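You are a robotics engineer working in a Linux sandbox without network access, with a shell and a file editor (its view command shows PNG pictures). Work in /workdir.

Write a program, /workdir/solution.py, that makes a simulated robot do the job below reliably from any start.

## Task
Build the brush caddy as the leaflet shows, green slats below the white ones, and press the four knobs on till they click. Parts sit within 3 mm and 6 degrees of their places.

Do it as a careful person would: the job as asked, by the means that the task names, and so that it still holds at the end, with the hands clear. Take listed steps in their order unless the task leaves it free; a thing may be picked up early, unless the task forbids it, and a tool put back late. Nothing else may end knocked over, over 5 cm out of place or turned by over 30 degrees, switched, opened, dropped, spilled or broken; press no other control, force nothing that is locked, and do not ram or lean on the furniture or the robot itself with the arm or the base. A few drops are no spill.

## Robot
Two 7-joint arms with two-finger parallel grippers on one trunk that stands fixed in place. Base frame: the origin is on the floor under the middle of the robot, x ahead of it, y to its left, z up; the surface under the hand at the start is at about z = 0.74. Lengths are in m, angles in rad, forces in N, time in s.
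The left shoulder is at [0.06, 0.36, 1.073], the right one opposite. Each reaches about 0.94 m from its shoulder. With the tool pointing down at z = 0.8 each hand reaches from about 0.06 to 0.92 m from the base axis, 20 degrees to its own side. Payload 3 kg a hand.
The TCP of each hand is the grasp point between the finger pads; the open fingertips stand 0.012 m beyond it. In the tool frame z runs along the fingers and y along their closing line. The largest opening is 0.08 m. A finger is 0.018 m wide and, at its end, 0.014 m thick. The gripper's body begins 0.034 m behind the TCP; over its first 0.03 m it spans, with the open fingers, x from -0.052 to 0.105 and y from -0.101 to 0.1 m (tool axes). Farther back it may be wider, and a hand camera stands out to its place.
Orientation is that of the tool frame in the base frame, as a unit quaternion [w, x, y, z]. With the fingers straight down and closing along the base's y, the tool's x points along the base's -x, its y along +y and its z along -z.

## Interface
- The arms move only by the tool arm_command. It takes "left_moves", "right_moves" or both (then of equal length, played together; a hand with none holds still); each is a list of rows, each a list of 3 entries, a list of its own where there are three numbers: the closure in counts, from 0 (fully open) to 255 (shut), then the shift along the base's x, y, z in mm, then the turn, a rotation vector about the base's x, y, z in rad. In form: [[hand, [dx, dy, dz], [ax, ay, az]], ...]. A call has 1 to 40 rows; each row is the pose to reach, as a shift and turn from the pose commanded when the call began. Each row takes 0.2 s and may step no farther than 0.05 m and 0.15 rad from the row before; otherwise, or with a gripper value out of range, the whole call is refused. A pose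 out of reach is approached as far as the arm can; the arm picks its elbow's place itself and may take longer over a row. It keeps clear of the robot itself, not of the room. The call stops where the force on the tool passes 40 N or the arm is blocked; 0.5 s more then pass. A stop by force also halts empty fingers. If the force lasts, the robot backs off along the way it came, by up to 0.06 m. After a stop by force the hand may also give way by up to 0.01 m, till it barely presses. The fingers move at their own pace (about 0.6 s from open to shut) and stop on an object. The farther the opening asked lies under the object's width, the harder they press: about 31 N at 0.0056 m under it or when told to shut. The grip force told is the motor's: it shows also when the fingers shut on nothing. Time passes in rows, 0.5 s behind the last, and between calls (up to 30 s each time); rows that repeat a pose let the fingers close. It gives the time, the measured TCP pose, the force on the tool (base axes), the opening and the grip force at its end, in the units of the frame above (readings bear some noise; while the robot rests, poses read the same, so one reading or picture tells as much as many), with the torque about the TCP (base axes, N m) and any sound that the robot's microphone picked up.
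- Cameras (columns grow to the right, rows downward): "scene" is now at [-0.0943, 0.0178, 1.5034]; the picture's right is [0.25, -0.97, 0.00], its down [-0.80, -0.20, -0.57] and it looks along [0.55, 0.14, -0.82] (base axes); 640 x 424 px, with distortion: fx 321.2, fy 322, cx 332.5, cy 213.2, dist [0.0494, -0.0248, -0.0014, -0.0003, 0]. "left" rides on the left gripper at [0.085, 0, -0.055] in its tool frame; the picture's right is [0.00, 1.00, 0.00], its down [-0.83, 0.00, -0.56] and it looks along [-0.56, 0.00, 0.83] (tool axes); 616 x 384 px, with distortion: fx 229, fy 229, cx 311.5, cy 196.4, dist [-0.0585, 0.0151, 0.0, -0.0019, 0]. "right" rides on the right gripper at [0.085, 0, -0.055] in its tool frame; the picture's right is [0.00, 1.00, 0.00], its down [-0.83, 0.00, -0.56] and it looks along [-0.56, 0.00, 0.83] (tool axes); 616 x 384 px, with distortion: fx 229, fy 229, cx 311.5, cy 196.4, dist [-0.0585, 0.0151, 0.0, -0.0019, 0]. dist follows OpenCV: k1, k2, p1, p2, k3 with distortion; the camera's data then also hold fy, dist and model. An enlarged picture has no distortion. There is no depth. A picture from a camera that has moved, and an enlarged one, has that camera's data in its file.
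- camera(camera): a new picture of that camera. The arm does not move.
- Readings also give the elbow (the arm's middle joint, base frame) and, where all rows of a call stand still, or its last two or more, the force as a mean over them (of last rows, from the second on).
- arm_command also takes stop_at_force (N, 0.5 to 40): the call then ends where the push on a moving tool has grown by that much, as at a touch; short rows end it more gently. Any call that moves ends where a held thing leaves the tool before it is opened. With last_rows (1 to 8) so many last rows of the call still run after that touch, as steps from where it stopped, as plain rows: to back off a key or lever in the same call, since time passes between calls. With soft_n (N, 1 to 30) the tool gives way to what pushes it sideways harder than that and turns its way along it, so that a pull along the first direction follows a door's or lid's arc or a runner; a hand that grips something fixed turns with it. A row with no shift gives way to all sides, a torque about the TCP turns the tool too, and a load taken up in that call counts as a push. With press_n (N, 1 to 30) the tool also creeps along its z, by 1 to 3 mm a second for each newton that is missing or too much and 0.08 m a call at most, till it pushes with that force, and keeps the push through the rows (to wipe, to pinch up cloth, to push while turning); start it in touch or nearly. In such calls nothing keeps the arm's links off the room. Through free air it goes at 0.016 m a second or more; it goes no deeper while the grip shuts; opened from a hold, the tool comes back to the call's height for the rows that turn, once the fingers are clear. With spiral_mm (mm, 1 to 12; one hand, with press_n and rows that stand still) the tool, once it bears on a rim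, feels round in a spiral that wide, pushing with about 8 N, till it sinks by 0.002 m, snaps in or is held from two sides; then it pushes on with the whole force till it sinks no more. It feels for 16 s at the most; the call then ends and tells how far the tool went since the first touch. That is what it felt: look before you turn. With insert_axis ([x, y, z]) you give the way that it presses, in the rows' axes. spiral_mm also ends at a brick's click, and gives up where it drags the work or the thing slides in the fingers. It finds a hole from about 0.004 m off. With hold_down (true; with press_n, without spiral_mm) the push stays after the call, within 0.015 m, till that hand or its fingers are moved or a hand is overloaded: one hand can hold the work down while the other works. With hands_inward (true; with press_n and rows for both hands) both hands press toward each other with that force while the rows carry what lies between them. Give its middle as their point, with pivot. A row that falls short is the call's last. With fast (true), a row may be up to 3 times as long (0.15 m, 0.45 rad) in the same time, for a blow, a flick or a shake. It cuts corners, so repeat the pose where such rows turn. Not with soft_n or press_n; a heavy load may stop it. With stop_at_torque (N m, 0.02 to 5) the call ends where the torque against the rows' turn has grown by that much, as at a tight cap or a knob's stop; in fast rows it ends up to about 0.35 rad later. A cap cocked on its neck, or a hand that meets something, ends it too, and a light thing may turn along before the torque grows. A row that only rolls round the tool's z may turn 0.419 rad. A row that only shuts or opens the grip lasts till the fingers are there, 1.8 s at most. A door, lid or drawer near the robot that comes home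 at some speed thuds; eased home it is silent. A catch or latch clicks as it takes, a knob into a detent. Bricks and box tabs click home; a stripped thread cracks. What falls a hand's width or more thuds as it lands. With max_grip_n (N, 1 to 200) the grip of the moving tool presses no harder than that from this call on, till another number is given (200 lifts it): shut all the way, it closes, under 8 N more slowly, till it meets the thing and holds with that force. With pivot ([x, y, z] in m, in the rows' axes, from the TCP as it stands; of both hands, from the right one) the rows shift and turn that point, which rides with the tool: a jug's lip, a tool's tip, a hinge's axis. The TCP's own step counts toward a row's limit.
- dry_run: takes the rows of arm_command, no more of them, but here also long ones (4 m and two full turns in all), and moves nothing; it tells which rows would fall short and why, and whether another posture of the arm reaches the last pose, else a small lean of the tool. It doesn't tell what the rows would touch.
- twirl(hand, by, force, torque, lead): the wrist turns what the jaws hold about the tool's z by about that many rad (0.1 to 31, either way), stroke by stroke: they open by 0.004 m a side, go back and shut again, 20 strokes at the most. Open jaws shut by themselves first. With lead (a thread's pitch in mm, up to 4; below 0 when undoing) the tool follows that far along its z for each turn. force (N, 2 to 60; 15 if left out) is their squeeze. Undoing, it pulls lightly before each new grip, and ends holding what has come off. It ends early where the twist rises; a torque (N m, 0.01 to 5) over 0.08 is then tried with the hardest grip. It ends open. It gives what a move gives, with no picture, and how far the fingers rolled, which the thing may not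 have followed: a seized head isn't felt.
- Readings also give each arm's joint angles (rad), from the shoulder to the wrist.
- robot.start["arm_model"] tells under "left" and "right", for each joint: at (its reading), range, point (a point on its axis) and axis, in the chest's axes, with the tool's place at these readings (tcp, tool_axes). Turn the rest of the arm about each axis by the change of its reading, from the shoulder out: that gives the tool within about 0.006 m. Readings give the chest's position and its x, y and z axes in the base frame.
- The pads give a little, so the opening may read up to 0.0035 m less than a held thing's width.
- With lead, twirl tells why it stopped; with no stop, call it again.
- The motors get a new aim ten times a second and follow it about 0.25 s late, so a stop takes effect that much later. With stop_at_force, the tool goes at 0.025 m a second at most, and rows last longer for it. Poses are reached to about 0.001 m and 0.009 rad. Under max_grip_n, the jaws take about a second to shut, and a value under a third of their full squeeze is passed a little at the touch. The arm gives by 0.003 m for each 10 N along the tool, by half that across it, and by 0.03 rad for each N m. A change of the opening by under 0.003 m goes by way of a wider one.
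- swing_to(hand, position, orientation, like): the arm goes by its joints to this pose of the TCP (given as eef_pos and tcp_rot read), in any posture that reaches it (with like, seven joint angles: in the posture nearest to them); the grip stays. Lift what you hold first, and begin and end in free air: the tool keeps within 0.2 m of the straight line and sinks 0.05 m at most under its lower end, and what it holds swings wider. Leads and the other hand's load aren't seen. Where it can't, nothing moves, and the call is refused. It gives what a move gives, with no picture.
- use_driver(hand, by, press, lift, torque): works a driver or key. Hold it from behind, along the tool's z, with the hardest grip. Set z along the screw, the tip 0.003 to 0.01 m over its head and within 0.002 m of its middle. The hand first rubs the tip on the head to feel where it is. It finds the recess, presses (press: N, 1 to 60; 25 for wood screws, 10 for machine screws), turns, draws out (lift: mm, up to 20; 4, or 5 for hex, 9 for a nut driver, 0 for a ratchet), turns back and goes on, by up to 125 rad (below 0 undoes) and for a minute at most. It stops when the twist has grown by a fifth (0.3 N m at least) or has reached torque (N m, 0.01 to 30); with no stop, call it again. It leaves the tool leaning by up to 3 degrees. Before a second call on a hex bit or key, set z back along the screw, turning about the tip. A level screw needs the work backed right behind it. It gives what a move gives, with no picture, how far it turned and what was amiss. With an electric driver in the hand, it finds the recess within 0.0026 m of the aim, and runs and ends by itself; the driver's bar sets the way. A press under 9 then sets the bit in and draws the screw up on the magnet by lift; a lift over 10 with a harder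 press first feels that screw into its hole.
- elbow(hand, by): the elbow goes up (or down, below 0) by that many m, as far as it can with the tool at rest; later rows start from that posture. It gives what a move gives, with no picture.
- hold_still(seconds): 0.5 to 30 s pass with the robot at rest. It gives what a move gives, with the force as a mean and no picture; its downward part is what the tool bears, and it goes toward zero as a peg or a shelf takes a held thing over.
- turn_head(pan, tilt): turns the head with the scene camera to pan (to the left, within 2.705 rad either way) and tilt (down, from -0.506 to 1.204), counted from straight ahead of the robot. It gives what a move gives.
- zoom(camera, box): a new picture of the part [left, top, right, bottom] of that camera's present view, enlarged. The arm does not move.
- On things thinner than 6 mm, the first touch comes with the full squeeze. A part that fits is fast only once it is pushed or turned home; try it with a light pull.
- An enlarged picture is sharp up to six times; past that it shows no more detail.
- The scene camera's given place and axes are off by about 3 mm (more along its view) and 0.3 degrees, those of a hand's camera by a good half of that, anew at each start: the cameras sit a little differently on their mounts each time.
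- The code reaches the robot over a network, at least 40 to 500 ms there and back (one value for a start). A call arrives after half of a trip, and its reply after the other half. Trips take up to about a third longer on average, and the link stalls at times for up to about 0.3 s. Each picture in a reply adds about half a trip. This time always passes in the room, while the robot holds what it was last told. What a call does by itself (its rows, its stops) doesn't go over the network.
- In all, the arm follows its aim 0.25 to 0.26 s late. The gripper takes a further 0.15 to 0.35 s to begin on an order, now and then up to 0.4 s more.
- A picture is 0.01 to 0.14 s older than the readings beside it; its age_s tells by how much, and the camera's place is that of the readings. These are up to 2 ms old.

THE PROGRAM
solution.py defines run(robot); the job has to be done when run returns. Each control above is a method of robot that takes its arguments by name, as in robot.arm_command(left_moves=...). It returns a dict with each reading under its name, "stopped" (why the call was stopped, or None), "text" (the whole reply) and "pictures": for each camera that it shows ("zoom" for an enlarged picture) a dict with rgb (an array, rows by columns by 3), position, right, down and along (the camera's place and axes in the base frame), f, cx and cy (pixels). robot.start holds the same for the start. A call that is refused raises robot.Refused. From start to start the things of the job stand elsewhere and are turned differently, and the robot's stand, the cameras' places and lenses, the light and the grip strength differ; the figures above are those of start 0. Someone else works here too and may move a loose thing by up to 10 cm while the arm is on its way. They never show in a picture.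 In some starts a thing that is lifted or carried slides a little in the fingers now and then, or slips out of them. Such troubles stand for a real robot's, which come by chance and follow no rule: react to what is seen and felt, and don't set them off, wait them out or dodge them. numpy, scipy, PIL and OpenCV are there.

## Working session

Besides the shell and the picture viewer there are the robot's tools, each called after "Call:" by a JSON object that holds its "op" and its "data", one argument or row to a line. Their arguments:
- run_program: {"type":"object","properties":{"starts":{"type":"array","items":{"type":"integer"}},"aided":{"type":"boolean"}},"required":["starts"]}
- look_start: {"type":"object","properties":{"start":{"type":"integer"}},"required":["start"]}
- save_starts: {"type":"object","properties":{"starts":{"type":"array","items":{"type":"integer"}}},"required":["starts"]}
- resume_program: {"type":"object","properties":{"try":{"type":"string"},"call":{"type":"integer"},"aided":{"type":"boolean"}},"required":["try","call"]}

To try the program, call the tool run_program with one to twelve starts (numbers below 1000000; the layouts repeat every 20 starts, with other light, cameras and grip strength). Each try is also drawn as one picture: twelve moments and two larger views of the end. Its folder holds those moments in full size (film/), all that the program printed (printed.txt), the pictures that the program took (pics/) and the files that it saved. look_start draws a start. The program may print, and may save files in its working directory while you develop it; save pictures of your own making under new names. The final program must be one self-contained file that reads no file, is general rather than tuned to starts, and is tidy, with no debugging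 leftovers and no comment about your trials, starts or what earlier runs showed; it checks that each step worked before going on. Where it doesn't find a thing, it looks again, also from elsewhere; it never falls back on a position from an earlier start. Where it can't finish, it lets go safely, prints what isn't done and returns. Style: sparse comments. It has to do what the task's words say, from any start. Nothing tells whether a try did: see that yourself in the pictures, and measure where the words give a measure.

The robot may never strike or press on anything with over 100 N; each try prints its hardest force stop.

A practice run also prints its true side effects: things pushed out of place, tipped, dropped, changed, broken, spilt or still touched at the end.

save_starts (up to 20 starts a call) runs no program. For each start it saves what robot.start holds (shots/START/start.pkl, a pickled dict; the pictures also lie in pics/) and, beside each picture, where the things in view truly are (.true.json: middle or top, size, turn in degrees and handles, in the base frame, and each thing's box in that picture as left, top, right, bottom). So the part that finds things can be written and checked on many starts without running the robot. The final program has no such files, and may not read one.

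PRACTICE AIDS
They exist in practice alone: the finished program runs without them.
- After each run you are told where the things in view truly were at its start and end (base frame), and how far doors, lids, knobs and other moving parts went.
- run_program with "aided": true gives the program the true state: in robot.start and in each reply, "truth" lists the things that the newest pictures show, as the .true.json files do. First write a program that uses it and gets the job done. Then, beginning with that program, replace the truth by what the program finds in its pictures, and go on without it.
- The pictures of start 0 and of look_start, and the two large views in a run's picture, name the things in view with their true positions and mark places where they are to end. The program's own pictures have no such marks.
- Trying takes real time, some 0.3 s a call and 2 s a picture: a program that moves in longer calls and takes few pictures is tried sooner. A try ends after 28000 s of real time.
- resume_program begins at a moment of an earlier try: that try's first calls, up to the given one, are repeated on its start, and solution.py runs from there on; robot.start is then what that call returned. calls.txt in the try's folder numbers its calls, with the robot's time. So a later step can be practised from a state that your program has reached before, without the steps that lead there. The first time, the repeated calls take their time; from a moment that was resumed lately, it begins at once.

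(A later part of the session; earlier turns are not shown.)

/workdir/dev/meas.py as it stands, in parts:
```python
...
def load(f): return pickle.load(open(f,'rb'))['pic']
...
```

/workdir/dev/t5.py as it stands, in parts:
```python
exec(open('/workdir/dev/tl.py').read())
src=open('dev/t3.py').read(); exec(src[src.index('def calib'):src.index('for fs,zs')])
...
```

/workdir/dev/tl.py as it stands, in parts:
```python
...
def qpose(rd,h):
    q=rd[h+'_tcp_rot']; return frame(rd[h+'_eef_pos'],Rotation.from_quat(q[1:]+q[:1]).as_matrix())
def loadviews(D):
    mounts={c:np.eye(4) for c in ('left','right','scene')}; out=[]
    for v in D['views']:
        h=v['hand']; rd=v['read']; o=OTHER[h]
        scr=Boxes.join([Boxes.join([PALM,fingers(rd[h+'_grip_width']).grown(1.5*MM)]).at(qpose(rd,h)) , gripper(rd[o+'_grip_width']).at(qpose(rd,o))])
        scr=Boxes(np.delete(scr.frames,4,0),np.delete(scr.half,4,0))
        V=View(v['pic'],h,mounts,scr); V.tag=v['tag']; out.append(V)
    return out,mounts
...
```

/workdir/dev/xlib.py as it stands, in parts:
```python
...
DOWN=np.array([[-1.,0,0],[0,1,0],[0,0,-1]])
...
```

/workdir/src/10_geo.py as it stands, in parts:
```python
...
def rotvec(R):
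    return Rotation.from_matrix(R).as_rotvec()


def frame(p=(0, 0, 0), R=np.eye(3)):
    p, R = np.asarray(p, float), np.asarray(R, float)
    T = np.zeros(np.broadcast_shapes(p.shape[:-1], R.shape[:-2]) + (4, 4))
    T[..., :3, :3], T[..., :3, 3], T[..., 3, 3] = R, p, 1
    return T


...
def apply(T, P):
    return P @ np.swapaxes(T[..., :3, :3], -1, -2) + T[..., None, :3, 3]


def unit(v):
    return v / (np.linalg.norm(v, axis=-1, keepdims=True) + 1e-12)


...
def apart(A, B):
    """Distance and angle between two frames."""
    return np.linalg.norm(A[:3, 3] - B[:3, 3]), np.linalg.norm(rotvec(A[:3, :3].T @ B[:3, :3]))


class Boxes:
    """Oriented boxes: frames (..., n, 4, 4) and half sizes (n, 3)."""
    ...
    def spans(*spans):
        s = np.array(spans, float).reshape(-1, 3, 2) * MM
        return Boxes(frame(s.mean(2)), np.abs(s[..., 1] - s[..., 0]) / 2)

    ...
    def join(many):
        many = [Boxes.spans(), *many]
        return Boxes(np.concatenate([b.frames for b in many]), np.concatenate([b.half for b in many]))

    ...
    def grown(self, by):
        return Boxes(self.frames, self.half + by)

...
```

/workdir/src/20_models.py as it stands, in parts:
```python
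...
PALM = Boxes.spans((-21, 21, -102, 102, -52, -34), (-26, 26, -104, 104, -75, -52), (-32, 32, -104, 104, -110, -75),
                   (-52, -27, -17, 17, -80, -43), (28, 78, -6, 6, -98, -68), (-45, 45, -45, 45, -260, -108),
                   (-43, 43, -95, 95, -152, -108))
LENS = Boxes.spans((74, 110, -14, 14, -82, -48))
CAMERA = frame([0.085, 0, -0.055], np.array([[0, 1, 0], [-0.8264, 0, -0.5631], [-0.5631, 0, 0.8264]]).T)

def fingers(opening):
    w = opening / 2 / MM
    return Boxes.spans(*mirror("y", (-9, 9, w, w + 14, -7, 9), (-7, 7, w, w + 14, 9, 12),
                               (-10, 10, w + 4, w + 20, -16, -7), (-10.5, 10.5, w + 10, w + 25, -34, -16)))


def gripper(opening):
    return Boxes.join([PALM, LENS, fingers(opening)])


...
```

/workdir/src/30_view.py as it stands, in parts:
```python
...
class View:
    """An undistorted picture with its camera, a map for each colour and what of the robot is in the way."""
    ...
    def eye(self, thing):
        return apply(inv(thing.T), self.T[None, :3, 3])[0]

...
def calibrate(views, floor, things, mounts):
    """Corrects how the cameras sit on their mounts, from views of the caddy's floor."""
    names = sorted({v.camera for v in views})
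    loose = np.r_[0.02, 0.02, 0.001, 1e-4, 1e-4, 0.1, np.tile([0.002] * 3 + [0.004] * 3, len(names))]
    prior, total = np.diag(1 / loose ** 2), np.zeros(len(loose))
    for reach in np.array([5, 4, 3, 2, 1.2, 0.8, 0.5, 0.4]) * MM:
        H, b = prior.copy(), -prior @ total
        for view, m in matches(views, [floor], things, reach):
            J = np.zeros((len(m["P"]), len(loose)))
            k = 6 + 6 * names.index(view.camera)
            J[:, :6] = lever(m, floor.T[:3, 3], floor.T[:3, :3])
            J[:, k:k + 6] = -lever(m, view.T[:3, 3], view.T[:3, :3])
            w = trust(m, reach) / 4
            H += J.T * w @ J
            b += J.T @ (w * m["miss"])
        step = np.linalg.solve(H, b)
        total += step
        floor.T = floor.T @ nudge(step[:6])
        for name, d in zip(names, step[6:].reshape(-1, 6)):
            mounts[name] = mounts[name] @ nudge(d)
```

```bash
cd /workdir
python3 - <<'E'
import pickle,json,numpy as np,glob
s=pickle.load(open('shots/0/start.pkl','rb'))
print([k for k in s])
print(json.dumps(s['arm_model']['right']))
print(s['text'][-900:])
for i in range(20):
    T={}
    for f in glob.glob(f'shots/{i}/pics/*.true.json')+glob.glob(f'shots/{i}/*.true.json'):
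        J=json.load(open(f))
        for t in (J if isinstance(J,list) else J.get('things',[])): T[(t['name'],tuple(t['centre']))]=t
    f=[t for t in T.values() if t['name']=='caddy floor'][0]; c=np.array(f['centre'][:2])
    d=lambda c:(round(float(np.linalg.norm(c-[.06,.36])),2),round(float(np.linalg.norm(c-[.06,-.36])),2))
    print(i,c,f['yaw'],d(c),'flat',[d(np.array(t['centre'][:2])) for t in T.values() if 'slat' in t['name'] and t['tilt']>45],'handle',[d(np.array(t['centre'][:2])) for t in T.values() if 'handle' in t['name']])
E
```

```text
['stopped', 'text', 'clock', 'left_eef_pos', 'left_tcp_rot', 'left_wrist_force', 'left_torque', 'left_grip_width', 'left_gripper_force', 'left_joint angles', 'left_elbow', 'right_eef_pos', 'right_tcp_rot', 'right_wrist_force', 'right_torque', 'right_grip_width', 'right_gripper_force', 'right_joint angles', 'right_elbow', 'chest position', 'chest axes', 'head pan, tilt', 'pictures', 'arm_model']
{"at": [0.09913, -0.35832, 0.13666, 2.48325, 0.05637, 1.01439, 0.19757], "range": [[-2.86234, 2.86234], [-1.72788, 1.72788], [-2.86234, 2.86234], [0.10472, 3.03687], [-2.86234, 2.86234], [-0.57596, 3.12414], [-3.64774, 2.07694]], "point": [[0.06, -0.36, 0.0], [0.06, -0.36, 0.0], [-0.0503, -0.371, 0.2959], [0.0247, -0.3522, 0.3246], [0.3862, -0.2751, 0.1917], [0.3862, -0.2751, 0.1917], [0.4725, -0.2579, 0.0847]], "axis": [[0.0, 0.0, 1.0], [-0.099, 0.9951, 0.0], [-0.349, -0.0347, 0.9365], [-0.2251, 0.9732, -0.0478], [0.8326, 0.1666, -0.5282], [-0.1962, 0.9806, 0.0], [0.0, 0.0, -1.0]], "slides": [false, false, false, false, false, false, false], "tcp": [0.4725, -0.2579, -0.0153], "tool_axes": [[-1.0, 0.0, 0.0], [0.0, 1.0, 0.0], [0.0, 0.0, -1.0]]}
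clock: 0.0
left_eef_pos: [0.5507, 0.2184, 1.0463]
left_tcp_rot: [0.0, 0.0, 1.0, 0.0]
left_wrist_force: [-0.1, -0.4, -0.1]
left_torque: [-0.03, 0.0, 0.0]
left_grip_width: 0.0799
left_gripper_force: 0.1
left_joint angles: [0.19, -0.082, 0.089, 2.232, 0.009, 0.991, 0.274]
left_elbow: [0.1143, 0.3404, 1.3936]
right_eef_pos: [0.4725, -0.2578, 1.0577]
right_tcp_rot: [0.0, 0.0, 1.0, 0.0]
right_wrist_force: [0.8, 0.3, 0.1]
right_torque: [0.0, -0.03, 0.05]
right_grip_width: 0.0801
right_gripper_force: 0.1
right_joint angles: [0.099, -0.358, 0.136, 2.484, 0.056, 1.014, 0.197]
right_elbow: [0.0273, -0.3534, 1.3977]
chest position: [0.0, 0.0001, 1.073]
chest axes: [[1.0, 0.0, 0.0], [0.0, 1.0, 0.0], [0.0, 0.0, 1.0]]
head pan, tilt: [0.25, 0.963]
0 [0.423 0.174] -4.0 (0.41, 0.65) flat [(0.36, 0.95), (0.56, 0.91), (0.4, 0.79), (0.56, 0.77), (0.71, 0.59), (0.68, 0.23)] handle [(0.5, 0.96)]
1 [0.625 0.076] -88.0 (0.63, 0.71) flat [(0.74, 0.98), (0.36, 0.76), (0.89, 0.57), (0.88, 0.71), (0.6, 0.43)] handle [(0.64, 0.93)]
2 [0.622 0.046] 87.0 (0.64, 0.69) flat [(0.74, 0.92), (0.37, 0.86), (0.75, 0.38), (0.83, 0.75), (0.93, 0.58)] handle [(0.64, 0.94)]
3 [0.462 0.116] -88.0 (0.47, 0.62) flat [(0.63, 0.8), (0.67, 0.37), (0.5, 0.4), (0.7, 0.7), (0.78, 0.64)] handle [(0.55, 0.91)]
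4 [ 0.492 -0.029] -120.0 (0.58, 0.54) flat [(0.31, 0.49), (0.25, 0.65), (0.84, 0.41), (0.99, 0.58), (0.83, 0.55), (0.47, 0.34)] handle [(0.53, 0.77)]
5 [0.444 0.115] -93.0 (0.46, 0.61) flat [(0.24, 0.72), (0.18, 0.66), (0.57, 0.52), (0.57, 0.76), (0.69, 0.63)] handle [(0.5, 0.87)]
6 [0.581 0.025] 68.0 (0.62, 0.65) flat [(0.64, 0.92), (0.8, 0.49), (0.91, 0.46), (0.85, 0.29)] handle [(0.53, 0.88)]
7 [0.552 0.156] -9.0 (0.53, 0.71) flat [(0.32, 0.67), (0.7, 0.64), (0.58, 0.58), (0.82, 0.59), (0.95, 0.68)] handle [(0.54, 0.92)]
8 [0.476 0.102] -84.0 (0.49, 0.62) flat [(0.23, 0.71), (0.71, 0.42), (0.74, 0.6), (0.52, 0.32), (0.82, 0.35)] handle [(0.49, 0.85)]
9 [ 0.468 -0.025] 0.0 (0.56, 0.53) flat [(0.2, 0.73), (0.49, 0.65), (0.57, 0.28), (0.84, 0.27), (0.74, 0.55), (0.79, 0.36)] handle [(0.51, 0.84)]
10 [ 0.518 -0.065] -99.0 (0.62, 0.54) flat [(0.34, 0.65), (0.77, 0.35), (0.56, 0.41), (0.87, 0.52), (0.94, 0.63)] handle [(0.6, 0.85)]
11 [0.55 0.05] -90.0 (0.58, 0.64) flat [(0.32, 0.77), (0.69, 0.78), (0.59, 0.37), (0.92, 0.54), (0.44, 0.62)] handle [(0.6, 0.93)]
12 [0.546 0.096] -89.0 (0.55, 0.67) flat [(0.3, 0.71), (0.64, 0.8), (0.72, 0.27), (0.39, 0.59), (0.64, 0.35), (0.78, 0.37)] handle [(0.59, 0.94)]
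13 [0.479 0.152] 11.0 (0.47, 0.66) flat [(0.81, 0.3), (0.67, 0.39), (0.37, 0.47), (0.71, 0.67)] handle [(0.6, 0.85)]
14 [0.573 0.06 ] -117.0 (0.59, 0.66) flat [(0.32, 0.61), (0.72, 0.41), (0.94, 0.67), (0.77, 0.28)] handle [(0.63, 0.91)]
15 [0.561 0.122] -96.0 (0.55, 0.7) flat [(0.31, 0.73), (0.69, 0.84), (0.53, 0.51), (0.8, 0.36), (0.77, 0.65)] handle [(0.61, 0.94)]
16 [0.55 0.  ] -90.0 (0.61, 0.61) flat [(0.72, 0.93), (0.8, 0.49), (0.7, 0.79), (0.99, 0.6), (0.78, 0.69)] handle [(0.59, 0.85)]
17 [0.502 0.125] -78.0 (0.5, 0.66) flat [(0.29, 0.64), (0.7, 0.34), (0.74, 0.59), (0.53, 0.48), (0.59, 0.25)] handle [(0.49, 0.88)]
18 [0.678 0.051] -125.0 (0.69, 0.74) flat [(0.37, 0.8), (0.75, 0.42), (0.6, 0.35), (0.87, 0.65), (0.85, 0.51)] handle [(0.66, 0.93)]
19 [0.5 0.1] -90.0 (0.51, 0.64) flat [(0.62, 0.93), (0.45, 0.74), (0.69, 0.71), (0.74, 0.57), (0.89, 0.61)] handle [(0.55, 0.9)]
```

```bash
cd /workdir && python3 - <<'E'
import re
s=open('src/30_view.py').read()
s=s.replace("loose = np.r_[0.02, 0.02, 0.001, 1e-4, 1e-4, 0.1, np.tile([0.002] * 3 + [0.004] * 3, len(names))]","loose = np.r_[0.02, 0.02, 1e-4, 1e-5, 1e-5, 0.1, np.tile([0.002, 0.002, 0.005, 0.004, 0.004, 0.004], len(names))]")
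s=s.replace("[5, 4, 3, 2, 1.2, 0.8, 0.5, 0.4]","[5, 4, 3, 2, 1.5, 1.2, 1, 0.8, 0.6, 0.5]")
open('src/30_view.py','w').write(s)
E
cat > src/50_arm.py <<'E'


# ---------------------------------------------------------------- arms

class Trouble(Exception):
    pass


def skew(v):
    return np.cross(np.eye(3), v)


def orient(tilt, yaw):
    """Tool axes for a lean away from straight down (a level rotation vector) and a yaw."""
    return rot(tilt) @ rot(np.multiply.outer(yaw, Z)) @ DOWN


def split(R):
    z = R[..., 2]
    tilt = unit(np.cross(-Z, z)) * np.arccos(np.clip(-z[..., 2:], -1, 1))
    flat = rot(-tilt) @ R @ DOWN
    return tilt, np.arctan2(flat[..., 1, 0], flat[..., 0, 0])


class Arm:
    EASY = np.array([0, 0, 0, 2.0, 0, 1.2, 0])
    PULL = np.array([0, 0, 0.5, 0, 0.1, 0, 0])

    def __init__(self, model, chest, axes):
        self.at, self.range = np.array(model["at"]), np.array(model["range"])
        self.points = apply(chest, np.array(model["point"]))
        self.axes = np.array(model["axis"]) @ chest[:3, :3].T
        self.tool = frame(apply(chest, np.array([model["tcp"]]))[0], axes)

    def forward(self, q):
        T, points, axes = np.tile(np.eye(4), (len(q), 1, 1)), [], []
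        for p, a, angle in zip(self.points, self.axes, (q - self.at).T[..., None, None]):
            points.append(T[:, :3, :3] @ p + T[:, :3, 3])
            axes.append(T[:, :3, :3] @ a)
            K = skew(unit(a))
            R = np.eye(3) + np.sin(angle) * K + (1 - np.cos(angle)) * (K @ K)
            T = T @ frame(p - R @ p, R)
        return T @ self.tool, np.stack(points, 1), np.stack(axes, 1)

    def heading(self, T):
        wrist = T[..., :3, 3] - 0.2 * T[..., :3, 2] - self.points[0]
        return np.arctan2(wrist[..., 1], wrist[..., 0])

    def solve(self, T):
        """Joint angles for the poses, and by how much each stays inside the joints' ranges."""
        low, high = self.range.T
        middle = self.range[6].mean()
        q = np.tile(self.EASY, (len(T), 1))
        q[:, 0] = self.heading(T)
        q[:, 6] = q[:, 0] - split(T[:, :3, :3])[1]
        for _ in range(18):
            tool, points, axes = self.forward(q)
            miss = np.hstack([T[:, :3, 3] - tool[:, :3, 3],
                              0.3 * rotvec(T[:, :3, :3] @ np.swapaxes(tool[:, :3, :3], 1, 2))])
            Jt = np.concatenate([np.cross(axes, tool[:, None, :3, 3] - points), 0.3 * axes], 2)
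            J = np.swapaxes(Jt, 1, 2)
            wish = self.PULL * (self.EASY - q)
            step = wish + (Jt @ np.linalg.solve(J @ Jt + 2e-4 * np.eye(6), miss[..., None] - J @ wish[..., None]))[..., 0]
            q += step / np.maximum(np.abs(step).max(1, keepdims=True) / 0.4, 1)
            q[:, :6] = np.clip(q[:, :6], low[:6], high[:6])
        q[:, 6] = (q[:, 6] - middle + np.pi) % (2 * np.pi) + middle - np.pi
        room = np.minimum(q - np.maximum(low, [-2, -2, -2, 0.45, -2, 0.15, -9]), high - q).min(1)
        return q, np.where(np.linalg.norm(miss, axis=1) < 2 * MM, room, -1)

    def coordinates(self, T, roll=None):
        """Place, lean and yaw, the yaw counted so that the wrist can turn from one pose to another."""
        roll = self.solve(T[None])[0][0, 6] if roll is None else roll
        tilt, yaw = split(T[:3, :3])
        near = self.heading(T) - roll
        return np.r_[T[:3, 3], tilt, near + (yaw - near + np.pi) % (2 * np.pi) - np.pi]


def poses(coordinates):
    return frame(coordinates[..., :3], orient(coordinates[..., 3:6], coordinates[..., 6]))


def glide(stops, pace=0.046, swing=0.13):
    """Poses one row apart through the given coordinates, easing into and out of each."""
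    out = [stops[:1]]
    for a, b in zip(stops, stops[1:]):
        d = b - a
        n = max(np.linalg.norm(d[:3]) / pace, np.linalg.norm(d[3:]) / swing)
        if n > 0.01:
            k = np.arange(int(np.ceil(n)) + (2 if n > 1 else 0))
            speed = np.minimum(np.minimum(k + 1, len(k) - k) / 3, 1)
            out.append(a + (np.cumsum(speed) / speed.sum())[:, None] * d)
    return poses(np.concatenate(out[1:] or out))


def line(A, B, pace, swing=0.03):
    far, angle = apart(A, B)
    n = int(np.ceil(max(far / pace, angle / swing, 1)))
    share = np.arange(1, n + 1)[:, None] / n
    return frame(A[:3, 3] + share * (B - A)[:3, 3], rot(share * rotvec(B[:3, :3] @ A[:3, :3].T)) @ A[:3, :3])


def counts(opening):
    return int(np.clip(round(255 * (1 - opening / 0.08)), 0, 255))


class Rig:
    """The robot: its readings, plain moves and pictures."""

    def __init__(self, robot):
        self.robot, self.read, self.settled = robot, dict(robot.start), True
        self.closure = {h: counts(self.width(h)) for h in HANDS}
        self.bias = {h: np.eye(4) for h in HANDS}
        self.mounts = {h: np.eye(4) for h in HANDS}
        self.lens = {h: robot.start["pictures"][h] for h in HANDS}
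        chest = frame(self.read["chest position"], np.array(self.read["chest axes"]).T)
        self.arms = {h: Arm(self.read["arm_model"][h], chest, self.pose(h)[:3, :3]) for h in HANDS}

    def reading(self, hand):
        w, *v = self.read[f"{hand}_tcp_rot"]
        return frame(self.read[f"{hand}_eef_pos"], Rotation.from_quat([*v, w]).as_matrix())

    def pose(self, hand):
        return self.reading(hand) @ self.bias[hand]

    def coordinates(self, hand):
        return self.arms[hand].coordinates(self.pose(hand), self.read[f"{hand}_joint angles"][6])

    def width(self, hand):
        return self.read[f"{hand}_grip_width"]

    def force(self, hand):
        return np.array(self.read[f"{hand}_wrist_force"])

    def rows(self, hand, start, path):
        turns = rotvec(path[:, :3, :3] @ start[:3, :3].T)
        shifts = (path[:, :3, 3] - start[:3, 3]) / MM
        return [[self.closure[hand], d.tolist(), a.tolist()] for d, a in zip(shifts, turns)]

    def follow(self, paths, **options):
        """Plays the hands' paths from where they are; tells why that was stopped, if it was."""
        start = {h: self.pose(h) for h in paths}
        total = max(map(len, paths.values()))
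        for first in range(0, total, 40):
            index = np.arange(first, min(first + 40, total))
            part = {h: path[np.minimum(index, len(path) - 1)] for h, path in paths.items()}
            reply = self.robot.arm_command(**{f"{h}_moves": self.rows(h, start[h], part[h]) for h in paths}, **options)
            self.read.update(reply)
            self.settled = False
            if reply["stopped"]:
                return reply["stopped"]
            start = {h: part[h][-1] for h in paths}
        return None

    def settle(self):
        if not self.settled:
            self.read.update(self.robot.hold_still(seconds=0.5))
            self.settled = True

    def picture(self, hand, points=None):
        """A view from the hand's camera, enlarged round the given points."""
        self.settle()
        lens = self.lens[hand]
        size = np.array(lens["rgb"].shape[1::-1], float)
        low, high = np.zeros(2), size
        if points is not None:
            Q = apply(inv(self.pose(hand) @ CAMERA), points)
            uv = np.clip(lens["f"] * Q[:, :2] / np.maximum(Q[:, 2:], 0.01) + [lens["cx"], lens["cy"]], 0, size)
            half = size / 2 * np.clip(((np.ptp(uv, axis=0) + 16) / size).max(), 0.25, 1)
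            middle = np.clip((uv.min(0) + uv.max(0)) / 2, half, size - half)
            low, high = middle - half, middle + half
        shot = self.robot.zoom(camera=hand, box=np.r_[low, high].round().astype(int).tolist())["pictures"]["zoom"]
        other = OTHER[hand]
        view = View(shot, hand, self.mounts, None)
        self.bias[hand] = inv(self.reading(hand)) @ view.told @ inv(CAMERA)
        view.screen = Boxes.join([Boxes.join([WRIST, fingers(self.width(hand)).grown(1.5 * MM)]).at(self.pose(hand)),
                                  gripper(self.width(other)).at(self.pose(other))])
        return view
E
python3 - <<'E'
s=open('/workdir/src/20_models.py').read()
a=s.index('PALM = '); b=s.index('CAMERA = ')
s=s[:a]+'''WRIST = Boxes.spans((-21, 21, -102, 102, -52, -34), (-26, 26, -104, 104, -75, -52), (-32, 32, -104, 104, -110, -75),
                    (-52, -27, -17, 17, -80, -43), (-45, 45, -45, 45, -300, -108), (-43, 43, -95, 95, -152, -108))
LENS = Boxes.spans((74, 110, -14, 14, -82, -48), (28, 78, -6, 6, -98, -68))
'''+s[b:]
s=s.replace("Boxes.join([PALM, LENS, fingers(opening)])","Boxes.join([WRIST, LENS, fingers(opening)])")
open('/workdir/src/20_models.py','w').write(s)
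s=open('/workdir/dev/tl.py').read()
s=s.replace("Boxes.join([PALM,","Boxes.join([WRIST,").replace("        scr=Boxes(np.delete(scr.frames,4,0),np.delete(scr.half,4,0))\n","")
open('/workdir/dev/tl.py','w').write(s)
E
cat > dev/t6.py <<'E'
exec(open('/workdir/dev/tl.py').read())
class R: start=pickle.load(open('shots/0/start.pkl','rb'))
rig=Rig(R)
D=pickle.load(open(f'runs/007_start21/data.pkl','rb'))
for v in D['views']:
    h=v['hand']; T=qpose(v['read'],h); q,room=rig.arms[h].solve(T[None]); qq=np.array(v['read'][h+'_joint angles'])
    print(h,q[0],qq,room,(rig.arms[h].forward(qq[None])[0][0]-T)[:3,3]*1000)
t=time.time(); rig.arms['left'].solve(np.tile(T,(500,1,1))); print(time.time()-t)
t=time.time(); rig.arms['left'].solve(np.tile(T,(1,1,1))); print(time.time()-t)
E
python3 dev/t6.py
```

```text
left [-0.13 -0.34  0.    2.34 -0.05  1.52 -0.12] [-0.01 -0.34 -0.11  2.34 -0.08  1.52 -0.09] [0.7] [0.34 0.57 0.19]
right [ 0.47 -0.19 -0.01  2.21  0.17  1.47  0.42] [ 0.18 -0.2   0.27  2.21  0.21  1.48  0.38] [0.83] [ 0.5  -0.09  0.09]
left [-0.08  0.49 -0.    1.31 -0.03  1.72 -0.08] [-0.01  0.49 -0.1   1.32  0.    1.72 -0.11] [0.86] [-0.72  0.9  -0.34]
right [0.3  0.63 0.01 1.07 0.11 1.81 0.31] [0.18 0.64 0.2  1.07 0.01 1.8  0.36] [0.62] [-0.12 -0.73 -0.71]
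left [0.3  0.64 0.01 1.06 0.11 1.81 0.31] [0.28 0.64 0.05 1.06 0.09 1.8  0.32] [0.61] [ 0.02 -0.39 -0.41]
right [-0.08  0.49 -0.    1.31 -0.03  1.73 -0.08] [-0.13  0.49  0.07  1.31 -0.05  1.73 -0.07] [0.86] [0.14 0.08 0.57]
left [ 0.47 -0.18  0.    2.19  0.17  1.48  0.42] [ 0.34 -0.18  0.12  2.19  0.19  1.48  0.41] [0.85] [ 0.06  0.3  -0.38]
right [-0.14 -0.34  0.    2.34 -0.05  1.51 -0.13] [-0.17 -0.34  0.03  2.34 -0.04  1.51 -0.13] [0.69] [-0.27  0.81 -0.43]
left [0.28 0.49 0.04 1.53 0.41 1.42 0.88] [0.27 0.49 0.05 1.54 0.4  1.42 0.89] [1.08] [-0.11  0.33 -0.22]
left [ 0.43  0.05  0.    2.25  0.    0.84 -0.17] [ 0.3   0.05  0.14  2.25 -0.01  0.84 -0.17] [0.69] [ 0.33 -0.34  0.19]
left [ 0.5   0.34  0.01  1.78 -0.38  1.11 -1.22] [ 0.33  0.34  0.21  1.78 -0.45  1.13 -1.18] [0.96] [0.49 0.73 0.65]
left [ 0.5   0.14 -0.01  2.19 -0.64  0.46 -2.03] [ 0.22  0.14  0.27  2.18 -0.71  0.48 -1.99] [0.31] [0.44 0.07 0.98]
right [0.47 0.72 0.05 1.19 0.44 1.44 1.11] [0.23 0.75 0.43 1.2  0.2  1.39 1.22] [0.74] [-0.21 -0.3  -0.03]
right [0.66 0.27 0.   1.95 0.   0.92 0.05] [ 0.12  0.32  0.59  1.94 -0.21  0.93  0.2 ] [0.77] [ 0.45 -0.44 -0.09]
right [ 0.73  0.64 -0.04  1.29 -0.3   1.34 -1.13] [ 0.32  0.72  0.58  1.27 -0.68  1.45 -0.96] [0.84] [ 0.01 -0.31 -0.23]
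right [ 0.78  0.38 -0.06  1.82 -0.58  0.66 -1.92] [ 0.09  0.5   0.74  1.78 -0.99  0.86 -1.71] [0.51] [-0.21  0.73 -0.09]
0.04565167427062988
0.0066530704498291016
```

```bash
cd /workdir && cat > dev/e9.py <<'E'

import pickle,time
def look_pose(P, far, yaw, elevation):
    R = rot(Z*yaw) @ rot(Y*elevation) @ np.array([[0,0,1],[-1,0,0],[0,-1,0]],float)
    R = rot(Z*yaw) @ rot(Y*(elevation-np.arcsin(0.8264))) @ DOWN
    C = R @ CAMERA[:3,:3]
    return frame(P - far*C[:,2], C) @ inv(CAMERA)
def run(robot):
    truth={}; views=[]
    def note(r):
        for t in r.get('truth',[]): truth[(t['name'],tuple(t['centre']))]=t
    note(robot.start)
    class W:
        start=robot.start
        def __getattr__(s,k): return getattr(robot,k)
        def zoom(s,**kw):
            r=robot.zoom(**kw); note(r); s.pic=r['pictures']['zoom']; return r
    w=W(); rig=Rig(w)
    def go(**tg):
        st=rig.follow({h:glide([rig.coordinates(h),rig.arms[h].coordinates(T)]) if 0 else glide(np.array([rig.coordinates(h),rig.arms[h].coordinates(T)])) for h,T in tg.items()})
        if st: print(st)
    def snap(h,tag,P=None):
        rig.picture(h,P); views.append(dict(tag=tag,hand=h,pic=w.pic,read={k:v for k,v in rig.read.items() if k not in('pictures','truth')}))
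    go(**{h:frame([*rig.pose(h)[:2,3],1.12],DOWN) for h in HANDS})
    cp=lambda x,y: look_pose(np.array([x,y,1.17]),0,0,78*DEG)
    for a,b in [((.36,.42),(.36,-.14)),((.62,.42),(.62,-.14)),((.62,.14),(.62,-.42)),((.36,.14),(.36,-.42))]:
        go(left=cp(*a),right=cp(*b))
        for h in HANDS: snap(h,'survey')
    F=np.array([t['centre'] for t in truth.values() if t['name']=='caddy floor'][0]); F[2]=0.77
    park={h:frame([0.28,0.56*SIDE[h],1.12],DOWN) for h in HANDS}
    go(**park)
    log=[]
    rng=np.random.default_rng(int(F[0]*1000))
    t0=time.time()
    for k in range(30):
        h=HANDS[k%2]
        while 1:
            a=rng.uniform(0,2*np.pi); tl=rng.choice([0,20,45])*DEG
            T=frame([rng.uniform(.2,.9),SIDE[h]*rng.uniform(-.3,.5),rng.uniform(.76,1.1)],orient(np.array([np.cos(a),np.sin(a),0])*tl,rng.uniform(-np.pi,np.pi)))
            q,room=rig.arms[h].solve(T[None])
            if abs(room[0])<.3 or rng.random()<.03: break
        path=glide(np.array([rig.coordinates(h),rig.arms[h].coordinates(T)]),.1,.3)
        try: r=robot.dry_run(**{h+'_moves':rig.rows(h,rig.pose(h),path)})['text']
        except robot.Refused as e: r='REF '+str(e)
        log.append((h,T,path,r))
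    print('dry',time.time()-t0)
    for h in HANDS:
        s=SIDE[h]
        for k,(yaw,el) in enumerate(((40*s,85),(-35*s,60),(-110*s,75),(-175*s,85))):
            go(**{h:look_pose(F,0.35,yaw*DEG,el*DEG)}); snap(h,'calib',F+CORNERS*[.1,.1,.03])
        go(**{h:park[h]})
    pickle.dump(dict(views=views,truth=list(truth.values()),start=robot.start,dry=log),open('data.pkl','wb'))
E
cat src/10* src/20* src/30* src/50* dev/e9.py > solution.py
```

```text
(no output)
```

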